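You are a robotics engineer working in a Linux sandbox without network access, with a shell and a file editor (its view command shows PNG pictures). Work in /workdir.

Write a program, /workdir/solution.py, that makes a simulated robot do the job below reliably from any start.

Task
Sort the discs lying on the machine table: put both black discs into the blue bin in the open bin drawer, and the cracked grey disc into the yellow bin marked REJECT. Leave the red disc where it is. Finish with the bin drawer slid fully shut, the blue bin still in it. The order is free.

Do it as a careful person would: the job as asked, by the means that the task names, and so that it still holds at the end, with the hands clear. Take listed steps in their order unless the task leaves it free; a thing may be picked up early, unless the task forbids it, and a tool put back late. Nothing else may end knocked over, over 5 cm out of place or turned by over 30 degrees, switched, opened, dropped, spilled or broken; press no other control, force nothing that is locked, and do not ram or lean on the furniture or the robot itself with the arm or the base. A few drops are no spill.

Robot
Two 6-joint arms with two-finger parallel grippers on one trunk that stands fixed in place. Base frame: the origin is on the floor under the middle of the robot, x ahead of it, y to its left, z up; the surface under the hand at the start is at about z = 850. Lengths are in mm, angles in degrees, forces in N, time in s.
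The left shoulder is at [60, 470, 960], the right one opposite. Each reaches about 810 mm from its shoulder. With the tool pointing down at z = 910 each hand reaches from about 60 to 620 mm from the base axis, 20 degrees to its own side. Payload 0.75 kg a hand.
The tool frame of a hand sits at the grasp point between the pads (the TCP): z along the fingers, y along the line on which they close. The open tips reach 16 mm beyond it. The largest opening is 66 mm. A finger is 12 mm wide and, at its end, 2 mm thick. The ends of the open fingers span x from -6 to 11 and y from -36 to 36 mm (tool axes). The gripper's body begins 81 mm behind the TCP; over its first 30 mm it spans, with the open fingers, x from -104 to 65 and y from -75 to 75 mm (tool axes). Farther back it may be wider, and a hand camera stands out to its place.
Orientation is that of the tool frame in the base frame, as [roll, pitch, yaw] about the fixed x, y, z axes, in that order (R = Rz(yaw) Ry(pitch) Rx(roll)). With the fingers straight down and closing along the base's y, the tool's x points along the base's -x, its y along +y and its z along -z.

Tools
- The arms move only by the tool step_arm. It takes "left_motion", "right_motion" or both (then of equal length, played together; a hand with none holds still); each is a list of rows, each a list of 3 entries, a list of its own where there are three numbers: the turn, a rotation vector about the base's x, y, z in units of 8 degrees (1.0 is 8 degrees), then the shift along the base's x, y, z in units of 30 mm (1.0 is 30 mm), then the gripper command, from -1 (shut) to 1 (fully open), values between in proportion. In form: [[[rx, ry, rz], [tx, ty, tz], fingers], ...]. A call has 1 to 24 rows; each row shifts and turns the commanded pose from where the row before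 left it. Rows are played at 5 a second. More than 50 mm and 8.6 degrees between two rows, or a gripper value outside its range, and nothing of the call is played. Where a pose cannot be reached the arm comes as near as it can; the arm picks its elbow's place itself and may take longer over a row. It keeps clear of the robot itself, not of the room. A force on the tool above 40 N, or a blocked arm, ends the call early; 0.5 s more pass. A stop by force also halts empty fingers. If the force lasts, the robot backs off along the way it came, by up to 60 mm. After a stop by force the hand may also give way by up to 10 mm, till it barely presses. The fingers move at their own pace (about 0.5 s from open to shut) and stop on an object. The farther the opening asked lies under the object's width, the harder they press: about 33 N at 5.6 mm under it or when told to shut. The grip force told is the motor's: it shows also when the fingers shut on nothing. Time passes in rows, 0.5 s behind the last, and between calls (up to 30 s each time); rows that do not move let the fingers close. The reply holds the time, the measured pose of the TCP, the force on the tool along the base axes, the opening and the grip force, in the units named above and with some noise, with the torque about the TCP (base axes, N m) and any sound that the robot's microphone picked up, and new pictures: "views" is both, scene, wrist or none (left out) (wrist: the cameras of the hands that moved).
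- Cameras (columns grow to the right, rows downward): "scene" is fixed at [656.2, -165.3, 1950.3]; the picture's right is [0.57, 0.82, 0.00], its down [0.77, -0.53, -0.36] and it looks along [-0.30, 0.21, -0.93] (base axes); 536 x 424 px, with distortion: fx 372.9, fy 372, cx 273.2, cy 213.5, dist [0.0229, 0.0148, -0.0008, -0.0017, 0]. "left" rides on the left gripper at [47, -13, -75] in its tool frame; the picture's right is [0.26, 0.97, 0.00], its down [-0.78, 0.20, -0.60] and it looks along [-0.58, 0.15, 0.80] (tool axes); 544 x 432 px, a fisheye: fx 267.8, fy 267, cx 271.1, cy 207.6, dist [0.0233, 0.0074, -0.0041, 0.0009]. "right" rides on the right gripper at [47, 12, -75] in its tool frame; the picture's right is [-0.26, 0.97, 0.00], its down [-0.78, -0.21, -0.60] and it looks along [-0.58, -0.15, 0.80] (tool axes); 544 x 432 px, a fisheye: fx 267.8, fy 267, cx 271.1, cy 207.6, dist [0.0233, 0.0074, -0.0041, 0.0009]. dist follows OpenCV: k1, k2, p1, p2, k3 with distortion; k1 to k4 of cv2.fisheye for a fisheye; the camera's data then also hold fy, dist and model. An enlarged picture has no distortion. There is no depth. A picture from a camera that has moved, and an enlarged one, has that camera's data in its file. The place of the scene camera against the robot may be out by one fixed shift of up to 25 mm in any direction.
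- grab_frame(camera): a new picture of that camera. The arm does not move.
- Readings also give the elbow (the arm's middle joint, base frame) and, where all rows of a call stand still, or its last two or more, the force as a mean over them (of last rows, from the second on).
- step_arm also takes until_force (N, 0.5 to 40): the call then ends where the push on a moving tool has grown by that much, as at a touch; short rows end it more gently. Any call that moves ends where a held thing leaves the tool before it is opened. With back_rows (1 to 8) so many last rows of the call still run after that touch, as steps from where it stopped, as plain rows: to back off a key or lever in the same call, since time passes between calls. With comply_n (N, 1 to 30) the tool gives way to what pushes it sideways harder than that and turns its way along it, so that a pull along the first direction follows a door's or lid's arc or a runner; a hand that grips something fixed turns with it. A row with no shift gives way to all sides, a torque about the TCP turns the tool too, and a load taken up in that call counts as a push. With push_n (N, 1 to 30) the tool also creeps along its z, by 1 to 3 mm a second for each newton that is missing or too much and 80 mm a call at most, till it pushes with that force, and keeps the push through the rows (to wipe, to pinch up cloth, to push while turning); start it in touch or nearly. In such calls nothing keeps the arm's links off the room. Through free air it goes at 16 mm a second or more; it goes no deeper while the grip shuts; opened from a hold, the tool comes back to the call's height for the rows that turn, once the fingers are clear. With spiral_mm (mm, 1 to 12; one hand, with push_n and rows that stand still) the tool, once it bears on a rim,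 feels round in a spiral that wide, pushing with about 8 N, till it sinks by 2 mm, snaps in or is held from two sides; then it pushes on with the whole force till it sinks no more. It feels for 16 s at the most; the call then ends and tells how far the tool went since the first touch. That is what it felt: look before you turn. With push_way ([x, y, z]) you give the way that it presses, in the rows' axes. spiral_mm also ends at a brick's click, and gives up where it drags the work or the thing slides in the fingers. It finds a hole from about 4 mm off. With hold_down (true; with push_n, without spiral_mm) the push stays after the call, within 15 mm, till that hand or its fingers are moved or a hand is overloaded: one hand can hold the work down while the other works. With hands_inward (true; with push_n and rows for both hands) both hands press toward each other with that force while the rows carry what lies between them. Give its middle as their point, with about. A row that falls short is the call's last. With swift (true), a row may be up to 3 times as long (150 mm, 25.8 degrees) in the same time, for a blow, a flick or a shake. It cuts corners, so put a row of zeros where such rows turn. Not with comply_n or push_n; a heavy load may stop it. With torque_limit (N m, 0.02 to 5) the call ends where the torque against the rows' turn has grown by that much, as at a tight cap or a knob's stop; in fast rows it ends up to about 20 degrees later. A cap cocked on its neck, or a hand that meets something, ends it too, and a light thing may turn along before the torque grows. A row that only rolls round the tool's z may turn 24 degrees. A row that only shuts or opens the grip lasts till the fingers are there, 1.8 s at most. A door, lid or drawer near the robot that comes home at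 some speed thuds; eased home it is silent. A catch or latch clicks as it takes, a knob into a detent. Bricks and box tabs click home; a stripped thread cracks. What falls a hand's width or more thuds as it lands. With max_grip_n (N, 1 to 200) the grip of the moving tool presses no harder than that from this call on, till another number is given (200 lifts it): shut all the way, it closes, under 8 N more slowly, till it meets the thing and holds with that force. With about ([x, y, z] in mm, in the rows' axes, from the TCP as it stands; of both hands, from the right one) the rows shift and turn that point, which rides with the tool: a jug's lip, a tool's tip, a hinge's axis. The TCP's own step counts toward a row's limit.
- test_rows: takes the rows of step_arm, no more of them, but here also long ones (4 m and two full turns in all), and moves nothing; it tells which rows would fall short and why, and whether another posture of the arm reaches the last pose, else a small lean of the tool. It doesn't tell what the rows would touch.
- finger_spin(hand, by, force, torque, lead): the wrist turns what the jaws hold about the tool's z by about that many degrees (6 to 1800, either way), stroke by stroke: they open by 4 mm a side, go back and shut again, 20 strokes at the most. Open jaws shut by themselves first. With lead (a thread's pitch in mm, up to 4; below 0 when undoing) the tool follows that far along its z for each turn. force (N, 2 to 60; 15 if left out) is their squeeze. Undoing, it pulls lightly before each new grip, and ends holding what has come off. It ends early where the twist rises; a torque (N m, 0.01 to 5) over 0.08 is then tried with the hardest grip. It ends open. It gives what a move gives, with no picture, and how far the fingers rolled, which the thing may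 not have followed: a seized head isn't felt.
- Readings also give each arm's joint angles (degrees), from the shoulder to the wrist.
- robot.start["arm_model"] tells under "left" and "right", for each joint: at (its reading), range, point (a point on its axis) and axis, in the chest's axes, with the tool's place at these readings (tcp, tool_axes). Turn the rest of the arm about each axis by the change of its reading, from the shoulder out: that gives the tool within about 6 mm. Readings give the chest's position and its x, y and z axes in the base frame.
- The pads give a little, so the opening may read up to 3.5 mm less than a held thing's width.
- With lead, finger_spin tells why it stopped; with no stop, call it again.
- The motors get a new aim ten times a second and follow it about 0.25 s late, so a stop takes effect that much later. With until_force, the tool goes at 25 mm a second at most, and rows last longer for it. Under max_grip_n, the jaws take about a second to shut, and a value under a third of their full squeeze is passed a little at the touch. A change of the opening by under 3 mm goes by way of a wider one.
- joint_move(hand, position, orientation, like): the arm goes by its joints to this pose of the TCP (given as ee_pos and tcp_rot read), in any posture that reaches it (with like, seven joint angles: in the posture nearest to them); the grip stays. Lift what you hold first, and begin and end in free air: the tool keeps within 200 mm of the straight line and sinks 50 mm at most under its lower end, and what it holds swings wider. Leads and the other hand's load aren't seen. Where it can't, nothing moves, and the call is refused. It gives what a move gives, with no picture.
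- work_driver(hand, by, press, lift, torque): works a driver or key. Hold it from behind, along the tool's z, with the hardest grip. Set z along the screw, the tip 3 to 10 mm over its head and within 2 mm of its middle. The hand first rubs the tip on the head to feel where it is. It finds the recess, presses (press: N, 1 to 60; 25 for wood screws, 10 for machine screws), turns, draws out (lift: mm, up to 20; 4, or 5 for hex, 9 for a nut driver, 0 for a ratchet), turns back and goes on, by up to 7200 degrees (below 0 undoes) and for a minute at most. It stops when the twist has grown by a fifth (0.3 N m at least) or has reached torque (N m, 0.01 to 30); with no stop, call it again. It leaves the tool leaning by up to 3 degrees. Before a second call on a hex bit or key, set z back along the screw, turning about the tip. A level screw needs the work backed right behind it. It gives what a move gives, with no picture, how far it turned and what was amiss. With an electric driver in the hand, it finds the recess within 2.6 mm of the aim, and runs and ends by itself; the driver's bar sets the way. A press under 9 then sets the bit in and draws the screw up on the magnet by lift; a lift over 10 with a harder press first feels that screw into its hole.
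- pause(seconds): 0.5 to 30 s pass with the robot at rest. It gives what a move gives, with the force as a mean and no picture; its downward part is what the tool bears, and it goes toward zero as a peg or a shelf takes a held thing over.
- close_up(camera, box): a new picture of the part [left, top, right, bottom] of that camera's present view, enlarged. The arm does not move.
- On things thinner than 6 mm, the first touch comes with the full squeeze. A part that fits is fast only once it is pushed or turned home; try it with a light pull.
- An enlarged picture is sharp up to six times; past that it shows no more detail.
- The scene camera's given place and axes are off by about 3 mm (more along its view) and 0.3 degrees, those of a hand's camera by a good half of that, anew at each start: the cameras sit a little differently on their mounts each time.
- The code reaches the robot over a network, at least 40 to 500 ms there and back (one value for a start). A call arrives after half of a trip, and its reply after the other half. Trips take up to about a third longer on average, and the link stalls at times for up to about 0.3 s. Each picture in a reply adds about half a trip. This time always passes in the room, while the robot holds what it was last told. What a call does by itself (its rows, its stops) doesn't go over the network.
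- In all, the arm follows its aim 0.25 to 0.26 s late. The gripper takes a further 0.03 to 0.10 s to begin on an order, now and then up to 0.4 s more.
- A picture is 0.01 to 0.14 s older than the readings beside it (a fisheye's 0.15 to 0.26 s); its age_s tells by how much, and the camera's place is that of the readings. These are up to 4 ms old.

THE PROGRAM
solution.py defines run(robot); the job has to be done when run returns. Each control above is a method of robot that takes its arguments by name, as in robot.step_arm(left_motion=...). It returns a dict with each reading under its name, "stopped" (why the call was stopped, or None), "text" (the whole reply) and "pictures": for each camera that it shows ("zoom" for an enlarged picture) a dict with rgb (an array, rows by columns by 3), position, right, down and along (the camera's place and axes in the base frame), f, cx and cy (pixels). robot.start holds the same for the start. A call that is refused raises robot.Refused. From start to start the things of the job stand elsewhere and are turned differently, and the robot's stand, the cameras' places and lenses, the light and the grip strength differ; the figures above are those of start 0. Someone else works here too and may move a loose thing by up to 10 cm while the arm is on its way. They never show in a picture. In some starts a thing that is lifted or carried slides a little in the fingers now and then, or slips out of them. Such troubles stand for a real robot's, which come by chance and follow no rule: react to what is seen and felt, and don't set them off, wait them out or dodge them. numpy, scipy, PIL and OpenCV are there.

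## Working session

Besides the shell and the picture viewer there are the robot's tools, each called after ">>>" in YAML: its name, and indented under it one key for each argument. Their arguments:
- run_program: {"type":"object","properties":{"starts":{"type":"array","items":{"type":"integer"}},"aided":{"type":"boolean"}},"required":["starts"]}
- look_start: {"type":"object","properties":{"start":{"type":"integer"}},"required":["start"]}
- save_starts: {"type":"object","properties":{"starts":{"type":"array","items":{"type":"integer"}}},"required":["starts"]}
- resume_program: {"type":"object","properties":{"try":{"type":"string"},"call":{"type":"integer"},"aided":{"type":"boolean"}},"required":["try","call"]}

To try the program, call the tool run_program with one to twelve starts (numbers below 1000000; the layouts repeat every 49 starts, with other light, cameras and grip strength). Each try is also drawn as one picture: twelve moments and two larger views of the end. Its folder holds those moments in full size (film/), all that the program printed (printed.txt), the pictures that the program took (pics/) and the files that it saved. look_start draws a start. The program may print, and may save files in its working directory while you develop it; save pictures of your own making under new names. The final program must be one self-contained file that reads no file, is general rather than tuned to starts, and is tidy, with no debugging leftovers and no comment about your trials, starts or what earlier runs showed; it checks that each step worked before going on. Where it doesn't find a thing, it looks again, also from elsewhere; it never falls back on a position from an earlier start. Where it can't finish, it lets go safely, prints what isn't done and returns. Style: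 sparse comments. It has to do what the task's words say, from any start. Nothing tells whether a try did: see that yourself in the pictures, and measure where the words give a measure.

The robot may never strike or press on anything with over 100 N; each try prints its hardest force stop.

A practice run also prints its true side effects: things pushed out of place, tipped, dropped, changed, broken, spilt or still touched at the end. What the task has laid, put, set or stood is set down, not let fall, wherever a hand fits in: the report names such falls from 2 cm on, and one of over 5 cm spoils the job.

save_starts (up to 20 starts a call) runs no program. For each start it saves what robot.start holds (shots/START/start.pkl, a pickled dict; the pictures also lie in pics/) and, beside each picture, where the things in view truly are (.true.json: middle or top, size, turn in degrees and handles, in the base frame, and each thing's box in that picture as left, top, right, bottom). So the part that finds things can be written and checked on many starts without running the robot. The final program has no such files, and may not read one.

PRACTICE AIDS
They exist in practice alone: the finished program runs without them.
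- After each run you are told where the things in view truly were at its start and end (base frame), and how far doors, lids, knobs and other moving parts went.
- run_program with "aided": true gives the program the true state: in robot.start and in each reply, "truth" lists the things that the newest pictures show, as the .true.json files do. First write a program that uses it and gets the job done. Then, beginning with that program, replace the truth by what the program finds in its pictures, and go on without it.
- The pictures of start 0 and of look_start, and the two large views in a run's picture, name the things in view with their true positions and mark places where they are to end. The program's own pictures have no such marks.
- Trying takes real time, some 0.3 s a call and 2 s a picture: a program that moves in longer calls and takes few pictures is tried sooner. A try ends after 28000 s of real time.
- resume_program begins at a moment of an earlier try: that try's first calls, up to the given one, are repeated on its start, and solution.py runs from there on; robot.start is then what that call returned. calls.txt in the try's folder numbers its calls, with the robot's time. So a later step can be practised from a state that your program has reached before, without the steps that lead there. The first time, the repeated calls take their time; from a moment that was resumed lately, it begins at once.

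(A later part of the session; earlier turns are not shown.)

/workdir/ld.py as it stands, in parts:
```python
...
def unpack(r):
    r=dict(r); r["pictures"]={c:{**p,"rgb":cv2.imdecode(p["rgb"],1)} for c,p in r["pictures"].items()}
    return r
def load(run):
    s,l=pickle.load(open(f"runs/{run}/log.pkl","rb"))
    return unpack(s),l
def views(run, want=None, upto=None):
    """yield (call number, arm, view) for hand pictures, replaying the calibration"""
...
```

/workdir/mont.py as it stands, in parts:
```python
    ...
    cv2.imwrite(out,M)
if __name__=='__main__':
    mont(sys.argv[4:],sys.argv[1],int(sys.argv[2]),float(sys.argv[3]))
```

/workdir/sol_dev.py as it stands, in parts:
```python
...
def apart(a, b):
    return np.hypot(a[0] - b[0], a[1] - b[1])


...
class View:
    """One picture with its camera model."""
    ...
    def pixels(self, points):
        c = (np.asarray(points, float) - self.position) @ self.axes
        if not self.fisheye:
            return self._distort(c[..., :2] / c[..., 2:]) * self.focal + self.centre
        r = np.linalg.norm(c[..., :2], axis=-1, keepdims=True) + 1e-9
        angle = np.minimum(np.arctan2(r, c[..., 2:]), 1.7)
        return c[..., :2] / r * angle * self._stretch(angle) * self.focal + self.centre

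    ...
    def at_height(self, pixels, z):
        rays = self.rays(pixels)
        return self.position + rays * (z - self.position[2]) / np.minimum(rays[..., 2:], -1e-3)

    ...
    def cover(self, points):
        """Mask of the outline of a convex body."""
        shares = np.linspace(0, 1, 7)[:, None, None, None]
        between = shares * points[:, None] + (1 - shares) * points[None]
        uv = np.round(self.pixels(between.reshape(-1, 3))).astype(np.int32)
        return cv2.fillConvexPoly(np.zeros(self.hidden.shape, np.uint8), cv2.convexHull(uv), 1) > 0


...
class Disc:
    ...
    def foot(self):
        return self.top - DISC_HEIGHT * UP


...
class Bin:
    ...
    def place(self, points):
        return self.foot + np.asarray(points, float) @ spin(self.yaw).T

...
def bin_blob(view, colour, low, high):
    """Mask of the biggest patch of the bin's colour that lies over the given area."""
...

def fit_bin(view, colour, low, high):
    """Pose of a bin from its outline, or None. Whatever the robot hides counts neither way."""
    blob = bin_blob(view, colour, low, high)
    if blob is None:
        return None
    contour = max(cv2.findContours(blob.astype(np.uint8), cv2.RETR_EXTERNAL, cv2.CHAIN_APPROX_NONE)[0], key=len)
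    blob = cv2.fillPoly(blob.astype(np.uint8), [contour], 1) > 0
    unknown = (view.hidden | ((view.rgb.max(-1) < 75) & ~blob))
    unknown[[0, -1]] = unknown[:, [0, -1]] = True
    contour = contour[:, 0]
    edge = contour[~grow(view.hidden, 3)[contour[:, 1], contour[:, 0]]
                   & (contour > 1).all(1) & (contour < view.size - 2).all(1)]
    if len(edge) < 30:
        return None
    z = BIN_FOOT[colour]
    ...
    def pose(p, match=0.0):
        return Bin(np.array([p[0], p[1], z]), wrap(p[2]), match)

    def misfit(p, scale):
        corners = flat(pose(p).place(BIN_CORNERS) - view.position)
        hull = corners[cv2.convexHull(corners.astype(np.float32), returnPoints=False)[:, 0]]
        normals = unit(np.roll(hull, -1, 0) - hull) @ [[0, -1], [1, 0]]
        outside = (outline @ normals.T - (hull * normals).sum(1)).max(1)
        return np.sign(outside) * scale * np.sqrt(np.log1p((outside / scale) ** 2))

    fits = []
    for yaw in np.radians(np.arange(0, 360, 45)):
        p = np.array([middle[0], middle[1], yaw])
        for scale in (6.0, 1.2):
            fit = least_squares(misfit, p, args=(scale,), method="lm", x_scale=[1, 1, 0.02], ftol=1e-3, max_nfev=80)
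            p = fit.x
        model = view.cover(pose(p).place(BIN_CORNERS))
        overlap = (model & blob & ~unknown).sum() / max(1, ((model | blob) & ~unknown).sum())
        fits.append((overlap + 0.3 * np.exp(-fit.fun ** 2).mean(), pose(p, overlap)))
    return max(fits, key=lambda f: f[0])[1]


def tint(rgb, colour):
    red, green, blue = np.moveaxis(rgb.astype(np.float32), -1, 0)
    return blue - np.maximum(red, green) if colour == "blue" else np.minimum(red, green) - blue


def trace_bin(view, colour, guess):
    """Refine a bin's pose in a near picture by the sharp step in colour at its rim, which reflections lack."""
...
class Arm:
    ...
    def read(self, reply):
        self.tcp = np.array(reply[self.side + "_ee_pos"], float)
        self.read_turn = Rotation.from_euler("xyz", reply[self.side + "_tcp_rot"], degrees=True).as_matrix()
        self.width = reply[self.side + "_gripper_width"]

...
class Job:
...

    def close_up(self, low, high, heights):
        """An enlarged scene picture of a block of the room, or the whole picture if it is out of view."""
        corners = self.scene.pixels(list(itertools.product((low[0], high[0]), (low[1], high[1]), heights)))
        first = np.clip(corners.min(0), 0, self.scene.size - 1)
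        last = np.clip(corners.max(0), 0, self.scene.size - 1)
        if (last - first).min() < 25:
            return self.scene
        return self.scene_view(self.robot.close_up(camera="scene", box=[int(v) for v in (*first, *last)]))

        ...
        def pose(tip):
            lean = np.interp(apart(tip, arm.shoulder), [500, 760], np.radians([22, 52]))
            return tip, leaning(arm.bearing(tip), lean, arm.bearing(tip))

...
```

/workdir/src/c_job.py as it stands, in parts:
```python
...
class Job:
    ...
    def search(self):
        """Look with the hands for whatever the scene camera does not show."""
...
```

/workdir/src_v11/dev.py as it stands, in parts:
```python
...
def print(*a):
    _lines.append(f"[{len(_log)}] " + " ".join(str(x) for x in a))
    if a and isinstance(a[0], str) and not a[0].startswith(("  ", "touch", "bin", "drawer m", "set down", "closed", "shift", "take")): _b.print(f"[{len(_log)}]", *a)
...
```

```bash
cd /workdir && cat ld.py sh.py | head -60; sed -n '60,76p' runs/020_start100/calls.txt | cut -c1-400; ls runs/020_start100 runs/020_start100/film
```

```text
import pickle, cv2, numpy as np
def unpack(r):
    r=dict(r); r["pictures"]={c:{**p,"rgb":cv2.imdecode(p["rgb"],1)} for c,p in r["pictures"].items()}
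    return r
def load(run):
    s,l=pickle.load(open(f"runs/{run}/log.pkl","rb"))
    return unpack(s),l
def views(run, want=None, upto=None):
    """yield (call number, arm, view) for hand pictures, replaying the calibration"""
    import sol_dev as S
    s,l=load(run)
    class R: start=s
    arms={k:S.Arm(R,k) for k in ("left","right")}
    for a in arms.values(): a.look(s)
    for i,(n,k,r) in enumerate(l[:upto]):
        if n=="step_arm":
            for a in arms.values(): a.read(r)
        if n=="grab_frame" and k["camera"] in arms:
            a=arms[k["camera"]]; a.holding=35<a.width<42
            if want is None or i+1 in want or len(a.edges)<4:
                v=a.look(unpack(r))
                if want is None or i+1 in want: yield i+1,a,v
import sys
from ld import *
s,l=load(sys.argv[1])
for rg in sys.argv[2:]:
    a,b=map(int,rg.split("-"))
    for i in range(a-1,b):
        n,k,r=l[i]
        if n!="step_arm": print(i+1,n,k.get("camera")); continue
        side="left" if "left_motion" in k else "right"
        M=k[side+"_motion"]; m=np.array([x[1] for x in M]).sum(0)*30
        print(i+1,r["clock"],side[0],len(M),m.round(1),r[side+"_ee_pos"],r[side+"_tcp_rot"],r[side+"_ft_force"],r[side+"_gripper_width"],r[side+"_finger_force"],(r["stopped"] or "")[:20],[ (q,r[q]) for q in r if "sound" in q or "hear" in q])
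    print()
60 118.7 s grab_frame
61 120.0 s step_arm
62 121.1 s step_arm
63 122.2 s step_arm
64 124.0 s step_arm
65 124.2 s grab_frame
66 126.2 s step_arm
67 126.4 s grab_frame
68 128.1 s step_arm
69 128.2 s grab_frame
70 130.9 s step_arm
71 132.2 s step_arm
72 134.2 s step_arm
73 134.8 s grab_frame
74 136.5 s step_arm
75 139.8 s step_arm
76 141.6 s step_arm
runs/020_start100:
calls.txt
dev.txt
film
film.png
log.pkl
pics
printed.txt
solution.py

runs/020_start100/film:
00_0s.png
01_40s.png
02_104s.png
03_128s.png
04_196s.png
05_250s.png
06_275s.png
07_353s.png
08_422s.png
09_455s.png
10_483s.png
11_532s.png
```

View /workdir/runs/020_start100/film.png

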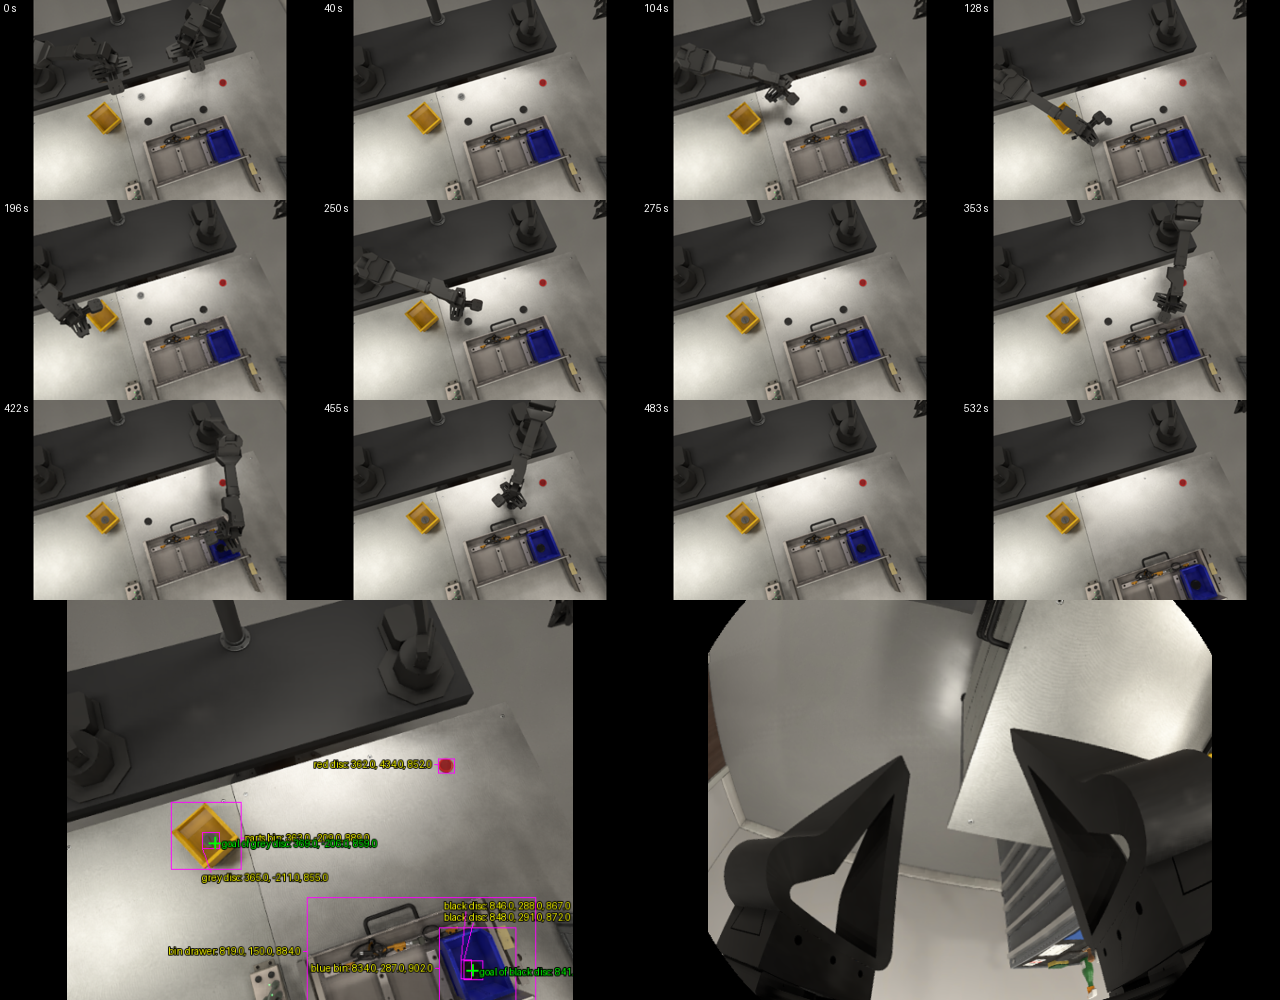

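```bash
cd /workdir && python3 sh.py 020_start100 66-75 139-146; python3 - <<'E'
from ld import *
np.set_printoptions(precision=1, suppress=True)
s,l=load("020_start100")
for i in (70,142):
    n,k,r=l[i-1]
    print(np.array([np.r_[np.array(x[0])*8, np.array(x[1])*30] for x in k["right_motion"]]))
    print(r["text"][:1500])
E
```

```text
66 126.2 r 6 [ 60.3 -56.1 -22.8] [446.7, -69.6, 885.4] [178.7, 1.6, -87.3] [9.0, 10.2, 4.0] 38.5 33.0  []
67 grab_frame scene
68 128.1 r 4 [ 25.7 -47.9   4.6] [470.5, -118.7, 874.4] [178.8, 1.5, -67.8] [20.7, 17.8, -2.2] 38.5 33.3  []
69 grab_frame scene
70 130.9 r 8 [-94.5 -77.    5.5] [392.2, -188.4, 942.7] [-174.3, 3.3, -68.0] [-5.1, -3.9, -1.5] 38.5 32.4 stopped in row 8 (ri []
71 132.2 r 3 [-11.7  -6.2 -19.2] [387.2, -190.8, 943.2] [-175.7, 3.0, -67.9] [4.3, 3.7, 18.4] 38.5 33.0  []
72 134.2 r 8 [ -6.7  -3.8 -37.7] [390.2, -189.2, 942.9] [-174.5, 3.2, -67.9] [-3.3, -2.2, -0.2] 38.5 33.2 stopped in row 7 (ri []
73 grab_frame scene
74 136.5 r 3 [-4.1 -2.8 58. ] [385.5, -192.5, 987.4] [-176.4, 2.8, -67.8] [1.4, 0.9, -8.2] 38.5 32.6  []
75 139.8 r 13 [-9.21e+01  1.92e+02  1.00e-01] [295.6, -1.9, 1002.3] [178.8, -0.3, -151.8] [-11.4, -23.0, -8.4] 38.5 33.1  []

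139 grab_frame scene
140 253.9 r 4 [ 22.1 -49.3  14.4] [455.4, -126.8, 886.5] [179.9, 2.5, -66.8] [19.3, 17.0, -1.3] 38.5 32.5  []
141 grab_frame scene
142 256.5 r 8 [-93.9 -77.9  -4. ] [365.0, -204.8, 907.4] [-179.1, 2.1, -66.9] [1.9, 0.9, 6.3] 38.6 32.1  []
143 258.0 r 4 [ -0.5   0.5 -15.1] [364.5, -204.3, 891.8] [-179.2, 2.0, -67.4] [2.3, 0.3, 5.6] 38.6 32.3  []
144 259.4 r 3 [  0.   -0.  -10.5] [364.7, -204.8, 881.1] [-179.2, 2.0, -67.5] [2.1, 2.0, 6.4] 38.6 32.4  []
145 260.4 r 2 [-0.2  0.5 -8.9] [364.5, -204.3, 872.4] [-179.1, 1.7, -67.1] [2.8, 0.4, 5.8] 38.6 32.6  []
146 261.8 r 2 [0. 0. 0.] [364.0, -204.0, 871.8] [-179.1, 1.8, -67.1] [1.2, 2.3, 6.2] 45.3 0.1  []

[[ -0.2   1.1   0.2  -1.9  -1.   31.8]
 [ -0.2   1.1   0.2  -1.9  -1.   31.8]
 [ -0.   -0.   -0.2 -30.7 -25.7   0. ]
 [ -0.   -0.   -0.2 -30.6 -25.7   0. ]
 [ -0.   -0.   -0.2 -30.6 -25.8   0. ]
 [ -0.1  -0.9  -0.2   0.6   1.1 -23. ]
 [ -0.1  -0.9  -0.2   0.6   1.1 -23. ]
 [ -0.   -0.   -0.1   0.    0.  -12. ]]
clock: 130.9
left_ee_pos: [184.1, 688.2, 1107.5]
left_tcp_rot: [-179.9, 0.5, -121.4]
left_ft_force: [1.0, -0.1, -0.3]
left_moment: [0.0, 0.03, 0.01]
left_gripper_width: 65.9
left_finger_force: 0.2
left_joint angles: [-60.5, -20.1, 0.0, 101.5, 0.2, 98.2, -1.9]
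left_elbow: [35.9, 427.3, 1260.9]
right_ee_pos: [392.2, -188.4, 942.7]
right_tcp_rot: [-174.3, 3.3, -68.0]
right_ft_force: [-5.1, -3.9, -1.5]
right_moment: [0.14, -0.44, 0.01]
right_gripper_width: 38.5
right_finger_force: 32.4
right_joint angles: [39.7, 13.6, 0.0, 95.1, 1.4, 64.8, -72.8]
right_elbow: [158.6, -387.3, 1236.2]
right joints allow a turn about the tool's z of: [240.0, -100.0]
chest position: [-0.2, -0.0, 960.1]
chest axes: [[1.0, 0.0, 0.0001], [0.0, 1.0, 0.0], [-0.0001, 0.0, 1.0]]
stops so far: 1, the hardest at 40 N
stopped in row 8 (right hand): the force on the tool passed its limit at 40 N (the readings are from after the stop); the commanded pose is now the measured one
[[ -0.7   0.4   0.2  -0.7   0.2  26.8]
 [ -0.7   0.4   0.2  -0.7   0.2  26.8]
 [ -0.   -0.   -0.2 -30.7 -25.6   0. ]
 [ -0.   -0.   -0.2 -30.6 -25.7   0. ]
 [ -0.   -0.   -0.2 -30.6 -25.8   0. ]
 [ -0.2   0.   -0.1  -0.3  -0.6 -22.9]
 [ -0.2   0.   -0.1  -0.3  -0.6 -22.9]
 [ -0.   -0.   -0.1   0.    0.  -12. ]]
clock: 256.5
left_ee_pos: [184.1, 688.3, 1107.3]
left_tcp_rot: [-179.9, 0.6, -121.4]
left_ft_force: [-0.1, -0.9, 0.0]
left_moment: [-0.01, 0.01, 0.01]
left_gripper_width: 65.9
left_finger_force: 0.0
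left_joint angles: [-60.5, -20.2, 0.0, 101.6, 0.2, 98.0, -2.0]
left_elbow: [35.9, 427.3, 1260.9]
right_ee_pos: [365.0, -204.8, 907.4]
right_tcp_rot: [-179.1, 2.1, -66.9]
right_ft_force: [1.9, 0.9, 6.3]
right_moment: [-0.13, 0.32, -0.01]
right_gripper_width: 38.6
right_finger_force: 32.1
right_joint angles: [40.2, 13.7, 0.0, 102.1, 1.9, 62.8, -73.9]
right_elbow: [157.7, -386.0, 1234.3]
right joints allow a turn about the tool's z of: [250.0, -100.0]
chest position: [-0.1, -0.0, 960.1]
chest axes: [[1.0, 0.0, 0.0], [0.0, 1.0, 0.0], [0.0, 0.0, 1.0]]
stops so far: 2, the hardest at 40 N
```

```bash
cd /workdir && cat > t20.py <<'E'
import sys
from ld import *
import sol_dev as S
np.set_printoptions(precision=1, suppress=True)
ims=[]
for i,a,v in views("020_start100",{31,102},upto=103):
    g=S.Bin(np.array([376.1,-192.2,851.5]) if i==31 else np.array([360.1,-202.1,852.2]),np.radians(-155))
    im=cv2.resize(v.rgb,None,fx=1.5,fy=1.5)
    for flip,col in ((0,(255,0,0)),(np.pi,(0,255,0))):
        b=S.trace_bin(v,"yellow",S.Bin(g.foot,g.yaw+flip))
        print(i,b.foot,np.degrees(b.yaw),b.match)
        rim=np.concatenate([np.linspace(p,q,10) for p,q in zip(S.BIN_RIM,np.roll(S.BIN_RIM,-1,0))])
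        for p in v.pixels(b.place(rim))*1.5: cv2.circle(im,tuple(int(x) for x in p),1,col,-1)
    ims.append(im)
cv2.imwrite("v_flip.png",np.hstack(ims)[...,::-1])
E
python3 t20.py; cat runs/020_start100/printed.txt | head; ls shots | tr '\n' ' '
```

```text
31 [ 376.1 -192.2  851.2] -155.0 1.0
31 [ 363.9 -197.9  850.8] 26.575 1.0
102 [ 360.1 -202.1  852.7] -153.775 1.0
102 [ 348.4 -207.8  850.2] 26.224999999999998 1.0
[70] STOP stopped in row 8 (right hand): the force on the tool passed its limit at 40 N (the readings are from after the stop); the commanded pose is now the me
[72] STOP stopped in row 7 (right hand): the force on the tool passed its limit at 40 N (the readings are from after the stop); the commanded pose is now the me
[72] Looking again: the hand did not get down into the yellow bin
[309] Done: the discs are sorted and the drawer is shut.
0 1 10 11 12 13 14 15 16 17 18 19 2 20 21 22 23 24 25 26 27 28 29 3 30 31 32 33 34 4 5 6 7 8 9 
```

View /workdir/v_flip.png

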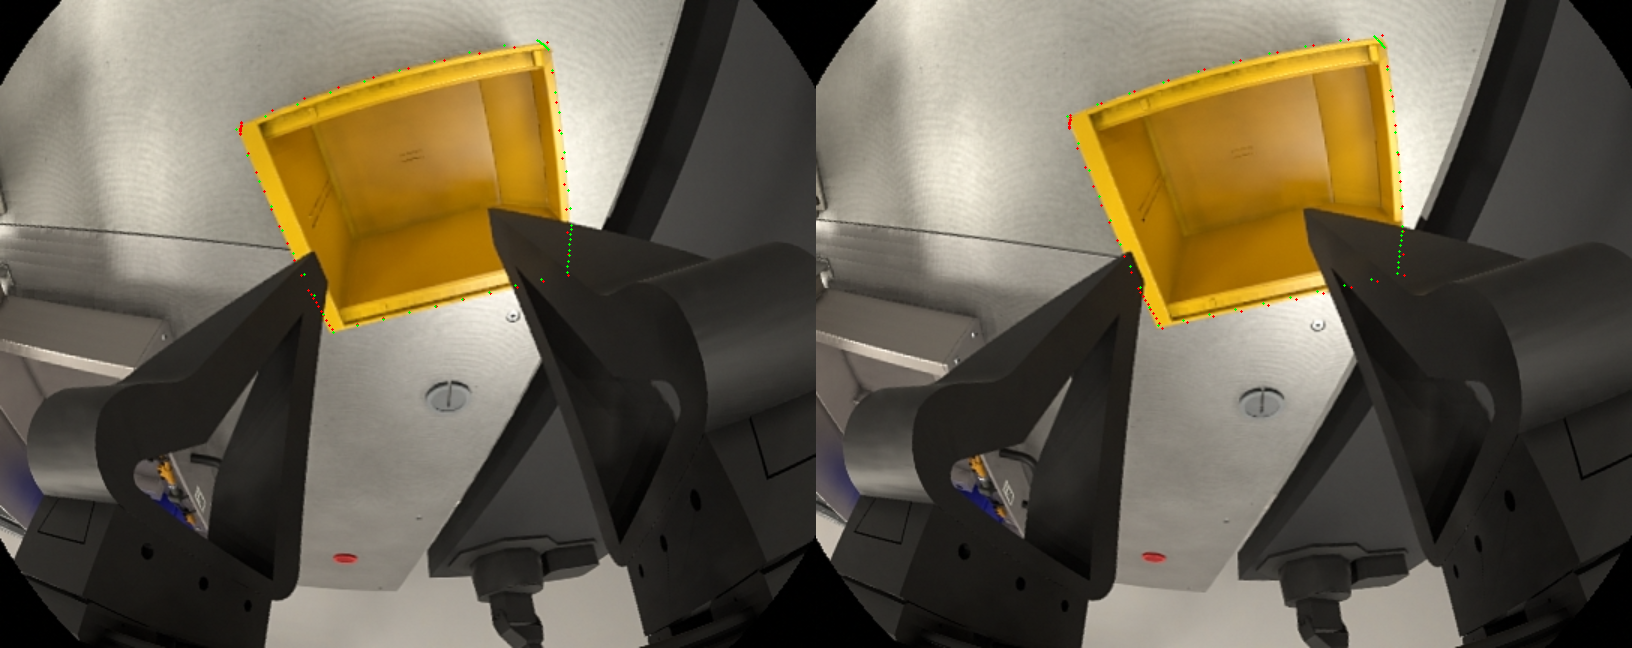

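```bash
cd /workdir && ls shots/2 shots/2/pics; cat shots/2/pics/*scene.true.json | head -c 1500; echo; cat > t21.py <<'E'
import re,glob,json,numpy as np
def truth(n):
    t=json.load(open(glob.glob(f"shots/{n%49}/pics/*scene.true.json")[0]))
    t=t if isinstance(t,list) else t.get("things",t)
    return t
for f in sorted(glob.glob("runs/*/dev.txt")):
    run=f.split("/")[1]; n=int(run.split("start")[1])
    if int(run[:3])<9: continue
    y=[x for x in truth(n) if "parts bin" in str(x)]
    if not y: print(run,"no truth"); continue
    y=y[0]
    turn=[v for k,v in y.items() if "turn" in k][0]
    est=[(line.split("]")[0][1:],"S" if "survey" in line else "H",float(m[1]),m[2]) for line in open(f) if (m:=re.search(r"yellow'?:? Bin\(\[.*?\] (-?[\d.]+) m([\d.]+)",line))]
    bad=[e for e in est if abs((e[2]-turn-90+180)%360-180)>30]
    if bad: print(run,turn,len(est),bad)
E
python3 t21.py
```

```text
shots/2:
pics
start.pkl

shots/2/pics:
000_left.json
000_left.png
000_left.true.json
000_right.json
000_right.png
000_right.true.json
000_scene.json
000_scene.png
000_scene.true.json
{"time_s": 0.0, "things": [{"name": "black disc", "centre": [440.0, -7.0, 852.0], "size": [40.0, 40.0, 5.0], "yaw": -177.0, "tilt": 0, "foot_top_z": [850.0, 855.0], "box": [242, 239, 258, 255]}, {"name": "blue bin", "centre": [663.0, 287.0, 902.0], "size": [105.0, 133.0, 78.0], "yaw": -90.0, "tilt": 0, "foot_top_z": [862.0, 941.0], "box": [353, 304, 409, 373]}, {"name": "black disc", "centre": [468.0, 282.0, 852.0], "size": [40.0, 40.0, 5.0], "yaw": -167.0, "tilt": 0, "foot_top_z": [850.0, 855.0], "box": [358, 245, 375, 261]}, {"name": "grey disc", "centre": [302.0, -3.0, 852.0], "size": [40.0, 40.0, 5.0], "yaw": -78.0, "tilt": 0, "foot_top_z": [850.0, 855.0], "box": [241, 185, 256, 201]}, {"name":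 "parts bin", "centre": [366.0, -202.0, 889.0], "size": [105.0, 133.0, 78.0], "yaw": -65.0, "tilt": 0, "foot_top_z": [850.0, 928.0], "box": [132, 187, 198, 255]}, {"name": "bin drawer", "centre": [649.0, 150.0, 884.0], "handles": [[500.0, 150.0, 886.0]], "moves": "slides", "axis": [-1.0, 0.0, 0.0], "now": 170.0, "shut_open": [0.0, 170.0], "box": [227, 266, 424, 389]}, {"name": "red disc", "centre": [362.0, 434.0, 852.0], "size": [40.0, 40.0, 5.0], "yaw": -90.0, "tilt": 0, "foot_top_z": [850.0, 855.0], "box": [416, 200, 432, 216]}]}Traceback (most recent call last):
  File "/workdir/t21.py", line 12, in <module>
    turn=[v for k,v in y.items() if "turn" in k][0]
         ~~~~~~~~~~~~~~~~~~~~~~~~~~~~~~~~~~~~~~~^^^
IndexError: list index out of range
```

```bash
cd /workdir && sed -i 's/turn=\[v for k,v in y.items() if "turn" in k\]\[0\]/turn=y["yaw"]/' t21.py && python3 t21.py; ls runs | wc -l
```

```text
009_start26 -69.0 7 [('26', 'S', -158.7, '0.98'), ('53', 'H', -159.3, '0.99'), ('73', 'S', -159.2, '0.98'), ('117', 'S', -159.2, '0.98'), ('163', 'S', -159.2, '0.98'), ('193', 'S', -159.2, '0.98')]
019_start77 128.0 11 [('39', 'H', 35.4, '0.23')]
020_start100 -65.0 10 [('20', 'S', -154.4, '0.94'), ('26', 'S', -154.4, '0.94'), ('31', 'H', -155.0, '1.00'), ('97', 'S', -153.9, '0.94'), ('102', 'H', -153.9, '1.00'), ('158', 'S', -153.1, '0.94'), ('215', 'S', -153.0, '0.94'), ('271', 'S', -153.0, '0.94'), ('277', 'S', -153.1, '0.94'), ('309', 'S', -153.0, '0.94')]
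100
```

```bash
cd /workdir && cat > t22.py <<'E'
import sys,re,inspect
from ld import *
import sol_dev as S
np.set_printoptions(precision=1, suppress=True)
src=inspect.getsource(S.fit_bin).replace("return max(fits, key=lambda f: f[0])[1]","return fits").replace("def fit_bin","def fits_bin")
exec(src,S.__dict__)
def two(v,colour="yellow"):
    f=S.fits_bin(v,colour,S.WORK_LOW,S.WORK_HIGH+200)
    if not f: return None
    a=max(f,key=lambda x:x[0]); o=[x for x in f if np.cos(x[1].yaw-a[1].yaw)<-0.7]
    return a,(max(o,key=lambda x:x[0]) if o else (0,a[1]))
if __name__=="__main__":
    ims=[]
    for run in ("020_start100","009_start26"):
        s,l=load(run)
        for i,(n,k,r) in enumerate(l[:22]):
            if n=="close_up" and k["box"][2]-k["box"][0]<140:
                v=S.View(unpack(r)["pictures"]["zoom"])
                t=two(v)
                if not t: continue
                im=v.rgb.copy()
                blob=S.bin_blob(v,"yellow",S.WORK_LOW,S.WORK_HIGH+200)
                cv2.drawContours(im,cv2.findContours(blob.astype(np.uint8),0,1)[0],-1,(0,0,255),1)
                for (sc,b),col in zip(t,((255,0,0),(0,160,0))):
                    print(run,i+1,sc,b.foot,np.degrees(b.yaw),b.match,im.shape)
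                    cv2.drawContours(im,cv2.findContours(v.cover(b.place(S.BIN_CORNERS)).astype(np.uint8),0,1)[0],-1,col,1)
                ims.append(np.vstack([cv2.resize(x,(700,700))[100:600] for x in (v.rgb,im)]))
    cv2.imwrite("v_flip2.png",np.hstack(ims)[...,::-1])
E
python3 t22.py
```

```text
020_start100 20 1.1475940067302046 [ 360.3 -210.6  850. ] -154.42619425286523 0.9420936116382037 (421, 536, 3)
020_start100 20 1.1121918069592678 [ 348.5 -216.2  850. ] 25.514496038374876 0.9148174894957983 (421, 536, 3)
009_start26 20 1.236865538892735 [ 424.5 -200.2  850. ] 21.343874256280696 0.9889029358055906 (421, 536, 3)
009_start26 20 1.2258025027975843 [ 426.6 -199.4  850. ] -158.68433214286924 0.9797321751719146 (421, 536, 3)
```

View /workdir/v_flip2.png

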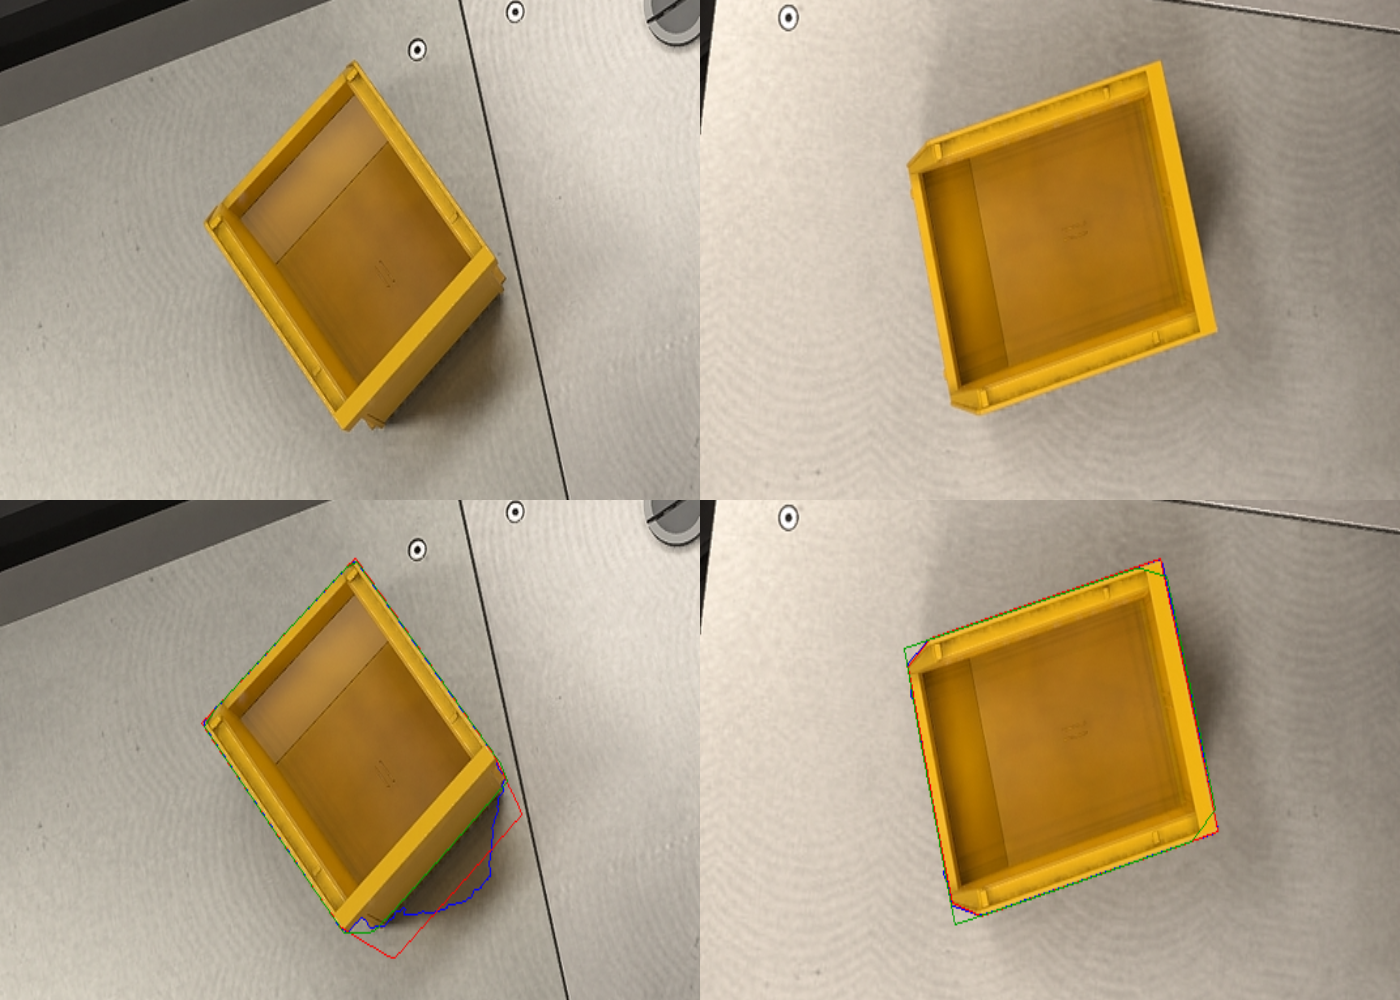

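```bash
cd /workdir && cat > t23.py <<'E'
# collect one yellow and one blue close-up per run (after the shift is known)
import glob,json,re,pickle
from ld import *
import sol_dev as S
out=[]
for f in sorted(glob.glob("runs/*/log.pkl")):
    run=f.split("/")[1]; n=int(run.split("start")[1])
    if int(run[:3])<7 or int(run[:3]) in (15,16,17): continue
    T={t["name"]:t for t in json.load(open(f"shots/{n%49}/pics/000_scene.true.json"))["things"]}
    txt=open(f.replace("log.pkl","dev.txt")).read()
    m=re.search(r"shift \d+ \[(.*?)\]",txt)
    shift=np.array(m[1].split(),float) if m else np.zeros(3)
    s,l=load(run); got=set()
    for i,(nm,k,r) in enumerate(l[:40]):
        if nm=="close_up" and k["box"][2]-k["box"][0]<150:
            p=unpack(r)["pictures"]["zoom"]; v=S.View(p); v.position=v.position+shift
            c=v.at_height(v.size/2,900)
            for col,name in (("yellow","parts bin"),("blue","blue bin")):
                if name in T and col not in got and S.apart(c,T[name]["centre"])<60:
                    got.add(col); out.append((run,col,{**p,"position":v.position},T[name]["centre"],T[name]["yaw"]+90))
pickle.dump(out,open("bins_scene.pkl","wb")); print(len(out))
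E
python3 t23.py; nproc
cat > t24.py <<'E'
import sys,pickle,inspect
from multiprocessing import Pool
from t22 import *
D=pickle.load(open("bins_scene.pkl","rb"))
def one(d):
    run,col,p,c,yaw=d
    v=S.View(p); c=np.array(c[:2])
    f=S.fits_bin(v,col,c-80,c+80)
    good=max([x for x in f if np.cos(x[1].yaw-np.radians(yaw))>0.9],key=lambda x:x[0],default=(0,None))
    bad=max([x for x in f if np.cos(x[1].yaw-np.radians(yaw))<=0.9],key=lambda x:x[0],default=(0,None))
    return good[0]-bad[0],run,col,yaw,good[1].match if good[1] else 0,(good[1].foot[:2]-c) if good[1] else None
with Pool(4) as P: R=P.map(one,D)
for col in ("yellow","blue"):
    r=sorted([x for x in R if x[2]==col],key=lambda x:x[0])
    print(col,len(r),"median margin %.3f"%np.median([x[0] for x in r]),"match min/median %.2f %.2f"%(min(x[4] for x in r),np.median([x[4] for x in r])))
    for x in r[:14]: print("  %.3f"%x[0],x[1],x[3],"%.2f"%x[4],x[5])
E
time python3 t24.py
```

```text
173
2
yellow 87 median margin 0.109 match min/median 0.91 0.97
  -0.033 020_start100 25.0 0.91 [ 1.7 -0. ]
  -0.021 009_start26 21.0 0.98 [ 1.3 -1.2]
  0.005 019_start78 138.0 0.98 [ 1.4 -7.9]
  0.025 008_start0 85.0 0.98 [3.4 5. ]
  0.042 013_start29 138.0 0.97 [ 0.9 -8.3]
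  0.046 009_start8 103.0 0.98 [ 3.6 -1.5]
  0.052 011_start30 156.0 0.96 [-2.8  5.6]
  0.056 014_start50 -83.0 0.96 [-4.3  2.5]
  0.057 019_start73 240.0 0.99 [ 2.6 -3.9]
  0.062 009_start30 156.0 0.97 [-2.4  3.8]
  0.069 012_start15 182.0 0.98 [-4.4 -0.1]
  0.080 018_start72 -72.0 0.98 [-0.9  4.5]
  0.084 014_start55 179.0 0.98 [-1.4 -1.2]
  0.084 014_start59 200.0 0.97 [1.1 9.5]
blue 86 median margin 0.082 match min/median 0.80 0.97
  -0.014 019_start78 0.0 0.98 [ 1.8 -1. ]
  0.025 014_start54 0.0 0.98 [0.5 1.2]
  0.026 018_start62 0.0 0.98 [-6.7 -5.6]
  0.028 009_start3 0.0 0.97 [-2.1  0.8]
  0.028 014_start51 0.0 0.99 [-4.1  0.2]
  0.029 014_start56 0.0 0.98 [-1.8  4.4]
  0.034 014_start50 0.0 0.99 [-5.4  0.3]
  0.035 014_start49 0.0 0.98 [2.3 1.5]
  0.041 011_start4 0.0 0.99 [-1.9  6.6]
  0.042 018_start64 0.0 0.98 [-10.9  -5.3]
  0.042 011_start30 0.0 0.99 [-4.4 -4. ]
  0.043 013_start28 0.0 0.98 [-1.   0.6]
  0.044 009_start30 0.0 0.98 [-3.5 -4. ]
  0.045 020_start119 0.0 0.92 [-0.2 -2. ]
real	0m24.618s
user	0m46.656s
sys	0m0.621s
```

```bash
cd /workdir && cat > t25.py <<'E'
import sys,pickle,inspect,time
from multiprocessing import Pool
from ld import *
import sol_dev as S
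np.set_printoptions(precision=1, suppress=True)
base=inspect.getsource(S.fit_bin).replace("return max(fits, key=lambda f: f[0])[1]","return fits").replace("def fit_bin","def fits_bin")
V={}
V["mask"]=base.replace('''    contour = max(cv2''','''    strength = tint(cv2.GaussianBlur(view.rgb, (0, 0), 0.7), colour)
    blob &= strength > SHARE * np.median(strength[blob])
    contour = max(cv2''').replace("cv2.fillPoly(blob.astype(np.uint8), [contour], 1)","cv2.fillPoly(np.zeros(blob.shape, np.uint8), [contour], 1)")
V["z"]=V["mask"].replace("np.array([p[0], p[1], z])","np.array([p[0], p[1], z]) + p[3] * ahead").replace("np.array([middle[0], middle[1], yaw])","np.array([middle[0], middle[1], yaw, 0])").replace("[1, 1, 0.02]","[1, 1, 0.02, 10]").replace("return np.sign(outside) * scale * np.sqrt(np.log1p((outside / scale) ** 2))","return np.append(np.sign(outside) * scale * np.sqrt(np.log1p((outside / scale) ** 2)), p[3] / 15)").replace("pose(p, overlap)","pose(p * [1, 1, 1, 0], overlap)")
for k in ("mask","z"):
    V[k+"_open"]=V[k].replace("fits.append((overlap + 0.3 * np.exp(-fit.fun ** 2).mean(),","""kernel = cv2.getStructuringElement(cv2.MORPH_ELLIPSE, (int(2.5 * view.focal[0] / depth) + 1,) * 2)
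        wrong = cv2.morphologyEx(((model ^ blob) & ~unknown).astype(np.uint8), cv2.MORPH_OPEN, kernel)
        fits.append((-wrong.sum() * (depth / view.focal[0]) ** 2 / 1000,""")
D=pickle.load(open("bins_scene.pkl","rb"))
def one(d):
    run,col,p,c,yaw=d
    v=S.View(p); c=np.array(c[:2])
    f=S.fits_bin(v,col,c-80,c+80)
    good=max([x for x in f if np.cos(x[1].yaw-np.radians(yaw))>0.9],key=lambda x:x[0],default=(-9,None))
    bad=max([x for x in f if np.cos(x[1].yaw-np.radians(yaw))<=0.9],key=lambda x:x[0],default=(-9,None))
    return good[0]-bad[0],run,col,yaw,good[1].match if good[1] else 0,(good[1].foot[:2]-c) if good[1] else None,good[0]
if __name__=="__main__":
  for name in sys.argv[1:]:
    k,share=name.split(":")
    exec(V[k],S.__dict__); S.SHARE=float(share)
    with Pool(2) as P: R=P.map(one,D)
    print("=====",name)
    for col in ("yellow","blue"):
        r=sorted([x for x in R if x[2]==col],key=lambda x:x[0])
        print(col,len(r),"median margin %.3f"%np.median([x[0] for x in r]),"match min/median %.2f %.2f"%(min(x[4] for x in r),np.median([x[4] for x in r])))
        for x in r[:5]: print("  %.3f"%x[0],x[1],x[3],"%.2f"%x[4],x[5],"%.3f"%x[6])
E
time python3 t25.py mask:0.45 z:0.45 mask_open:0.45 z_open:0.45
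```

```text
===== mask:0.45
yellow 87 median margin 0.111 match min/median 0.94 0.97
  -0.007 009_start26 21.0 0.98 [ 1.2 -1.2] 1.218
  0.009 019_start78 138.0 0.98 [ 1.2 -8.1] 1.184
  0.018 008_start0 85.0 0.97 [3.1 5. ] 1.171
  0.039 011_start30 156.0 0.96 [-3.2  5.3] 1.085
  0.046 013_start29 138.0 0.98 [ 0.6 -8.4] 1.165
blue 86 median margin 0.082 match min/median 0.80 0.98
  -0.014 019_start78 0.0 0.98 [ 1.8 -1. ] 1.187
  0.022 014_start54 0.0 0.98 [0.5 1.2] 1.217
  0.024 014_start56 0.0 0.98 [-1.9  4.5] 1.149
  0.027 014_start51 0.0 0.99 [-4.2  0.2] 1.229
  0.028 018_start62 0.0 0.99 [-6.8 -5.6] 1.233
===== z:0.45
yellow 87 median margin 0.106 match min/median 0.94 0.98
  0.042 009_start26 21.0 0.99 [ 1.2 -1.2] 1.268
  0.043 019_start78 138.0 0.99 [ 1.  -7.9] 1.235
  0.045 014_start50 -83.0 0.99 [-4.8  2.5] 1.246
  0.045 011_start30 156.0 0.99 [-2.9  5.1] 1.228
  0.045 008_start0 85.0 0.99 [3.1 5. ] 1.234
blue 86 median margin 0.079 match min/median 0.80 0.98
  -0.005 019_start78 0.0 0.99 [ 2.2 -1. ] 1.197
  0.014 012_start10 0.0 0.97 [2.3 6.3] 1.105
  0.017 014_start50 0.0 0.99 [-5.5  0.5] 1.183
  0.024 014_start51 0.0 0.99 [-4.2  0.2] 1.230
  0.024 019_start81 0.0 0.99 [-2.4  5.2] 1.185
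===== mask_open:0.45
yellow 87 median margin 2.000 match min/median 0.94 0.97
  -14184091936420330.000 014_start52 76.0 0.99 [-0.9  3.5] 0.000
  -12732777064955504.000 008_start33 -85.0 0.98 [-5.   2.4] 0.000
  -12660151292427358.000 009_start33 -85.0 0.98 [-5.1  3.2] 0.000
  -12108025990169438.000 014_start53 213.0 0.98 [1.6 9.1] 0.000
  -11885063048976164.000 020_start102 213.0 0.99 [ 0.7 11.4] 0.000
blue 86 median margin 2.000 match min/median 0.80 0.98
  -15023302017042050.000 019_start82 178.0 0.99 [-3.7 -2. ] 0.000
  -12460195513494162.000 014_start49 0.0 0.99 [2.3 1.6] 0.000
  -12294555527844564.000 020_start123 0.0 0.98 [-7.1 -0.5] 0.000
  -12012368040865674.000 013_start21 0.0 0.99 [-5.1 -1.2] 0.000
  -11884488600451248.000 011_start4 0.0 0.99 [-2.   6.4] 0.000
===== z_open:0.45
yellow 87 median margin 2.000 match min/median 0.94 0.98
  -14184091936420330.000 014_start52 76.0 0.99 [-0.9  3.5] 0.000
  -12732777064955504.000 008_start33 -85.0 0.98 [-5.   2.4] 0.000
  -12660151292427358.000 009_start33 -85.0 0.98 [-5.2  3.1] 0.000
  -12108025990169438.000 014_start53 213.0 0.97 [1.8 9.2] 0.000
  -11885063048976164.000 020_start102 213.0 0.99 [ 0.7 11.4] 0.000
blue 86 median margin 0.000 match min/median 0.80 0.98
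  -12460195513494162.000 014_start49 0.0 0.98 [2.1 1.8] 0.000
  -12012368040865674.000 013_start21 0.0 0.98 [-5.2 -1.1] 0.000
  -11884488600451248.000 011_start4 0.0 0.98 [-2.2  7. ] 0.000
  -11648672442736648.000 009_start30 0.0 0.99 [-3.7 -4. ] 0.000
  -11583531341053058.000 011_start30 0.0 0.99 [-4.6 -3.9] 0.000<string>:50: RuntimeWarning: overflow encountered in scalar negative
<string>:50: RuntimeWarning: overflow encountered in scalar negative
<string>:50: RuntimeWarning: overflow encountered in scalar negative
<string>:50: RuntimeWarning: overflow encountered in scalar negative

real	2m17.681s
user	4m24.152s
sys	0m2.473s
```

```bash
cd /workdir && sed -i 's/-wrong.sum() \*/-float(wrong.sum()) */' t25.py && time python3 t25.py mask_open:0.45 z_open:0.45; grep -E "blue" runs/019_start78/dev.txt | cut -c1-150 | head; python3 - <<'E'
from t25 import *
exec(V["z"],S.__dict__); S.SHARE=0.45
ims=[]
for d in D:
    if d[1]=="blue" and d[0] in ("019_start78","012_start10","014_start50"):
        v=S.View(d[2]); c=np.array(d[3][:2]); im=v.rgb.copy()
        blob=S.bin_blob(v,"blue",c-80,c+80)
        cv2.drawContours(im,cv2.findContours(blob.astype(np.uint8),0,1)[0],-1,(255,255,0),1)
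        ims.append(np.vstack([cv2.resize(x,None,fx=1.2,fy=1.2)[:480,60:580] for x in (v.rgb,im)]))
h=min(i.shape[0] for i in ims)
cv2.imwrite("v_flip3.png",np.hstack([i[:h] for i in ims])[...,::-1])
E
```

```text
===== mask_open:0.45
yellow 87 median margin 1.546 match min/median 0.94 0.97
  0.181 014_start50 -83.0 0.99 [-4.8  2.5] -0.035
  0.187 019_start74 -31.0 0.99 [-3.3  4.8] -0.000
  0.209 008_start0 85.0 0.97 [3.1 5. ] -0.069
  0.209 009_start26 21.0 0.98 [ 1.2 -1.2] -0.000
  0.259 009_start30 156.0 0.96 [-2.7  3.5] -0.079
blue 86 median margin 0.978 match min/median 0.80 0.98
  0.132 011_start30 0.0 0.99 [-4.7 -4. ] -0.019
  0.140 009_start30 0.0 0.99 [-3.7 -4. ] -0.020
  0.146 019_start98 0.0 0.98 [-1.4  1.1] -0.095
  0.151 012_start14 0.0 0.99 [1.5 2.2] -0.018
  0.159 014_start51 0.0 0.99 [-4.2  0.2] -0.047
===== z_open:0.45
yellow 87 median margin 1.300 match min/median 0.94 0.98
  0.174 014_start50 -83.0 0.99 [-4.8  2.5] -0.037
  0.204 019_start74 -31.0 0.99 [-3.3  4.8] -0.000
  0.206 012_start13 -5.0 0.98 [-1.1 -3.4] -0.119
  0.207 020_start123 -31.0 0.99 [-3.4  2.4] -0.039
  0.209 009_start26 21.0 0.99 [ 1.2 -1.2] -0.000
blue 86 median margin 0.773 match min/median 0.80 0.98
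  0.116 019_start98 0.0 0.98 [-1.3  1.1] -0.106
  0.157 014_start51 0.0 0.99 [-4.2  0.2] -0.047
  0.158 011_start30 0.0 0.99 [-4.6 -3.9] -0.000
  0.159 009_start30 0.0 0.99 [-3.7 -4. ] -0.000
  0.161 018_start62 0.0 0.98 [-6.8 -5.6] -0.000
[20]   survey [507. 175. 886.] {'blue': Bin([668.8 310.7 862. ] -0.1 m0.99), 'yellow': Bin([ 464.2 -363.6  850. ] 138.5 m0.98)} [red([371. 326. 855.] 
[26]   survey [501. 198. 886.] {'blue': Bin([667.4 335.9 862. ] 179.9 m0.98), 'yellow': Bin([ 457.4 -349.9  850. ] 138.5 m0.98)} [red([362. 353. 855.]
[40]   moved blue 0.0
[59]   moved blue 0.0
[63]   moved blue 0.0
[65]   moved blue 0.0
[67]   moved blue 0.0
[83]   survey [501. 198. 886.] {'blue': Bin([667.4 335.9 862. ] 180.0 m0.98), 'yellow': Bin([ 455.3 -350.5  850. ] 137.8 m0.98)} [red([362. 353. 855.]
[87] bin blue Bin([661.7 335.9 860.2] 359.3 m0.93) was Bin([667.4 335.9 862. ] 180.0 m0.98)
[99]   moved blue 0.0
real	1m10.660s
user	2m15.051s
sys	0m1.652s
```

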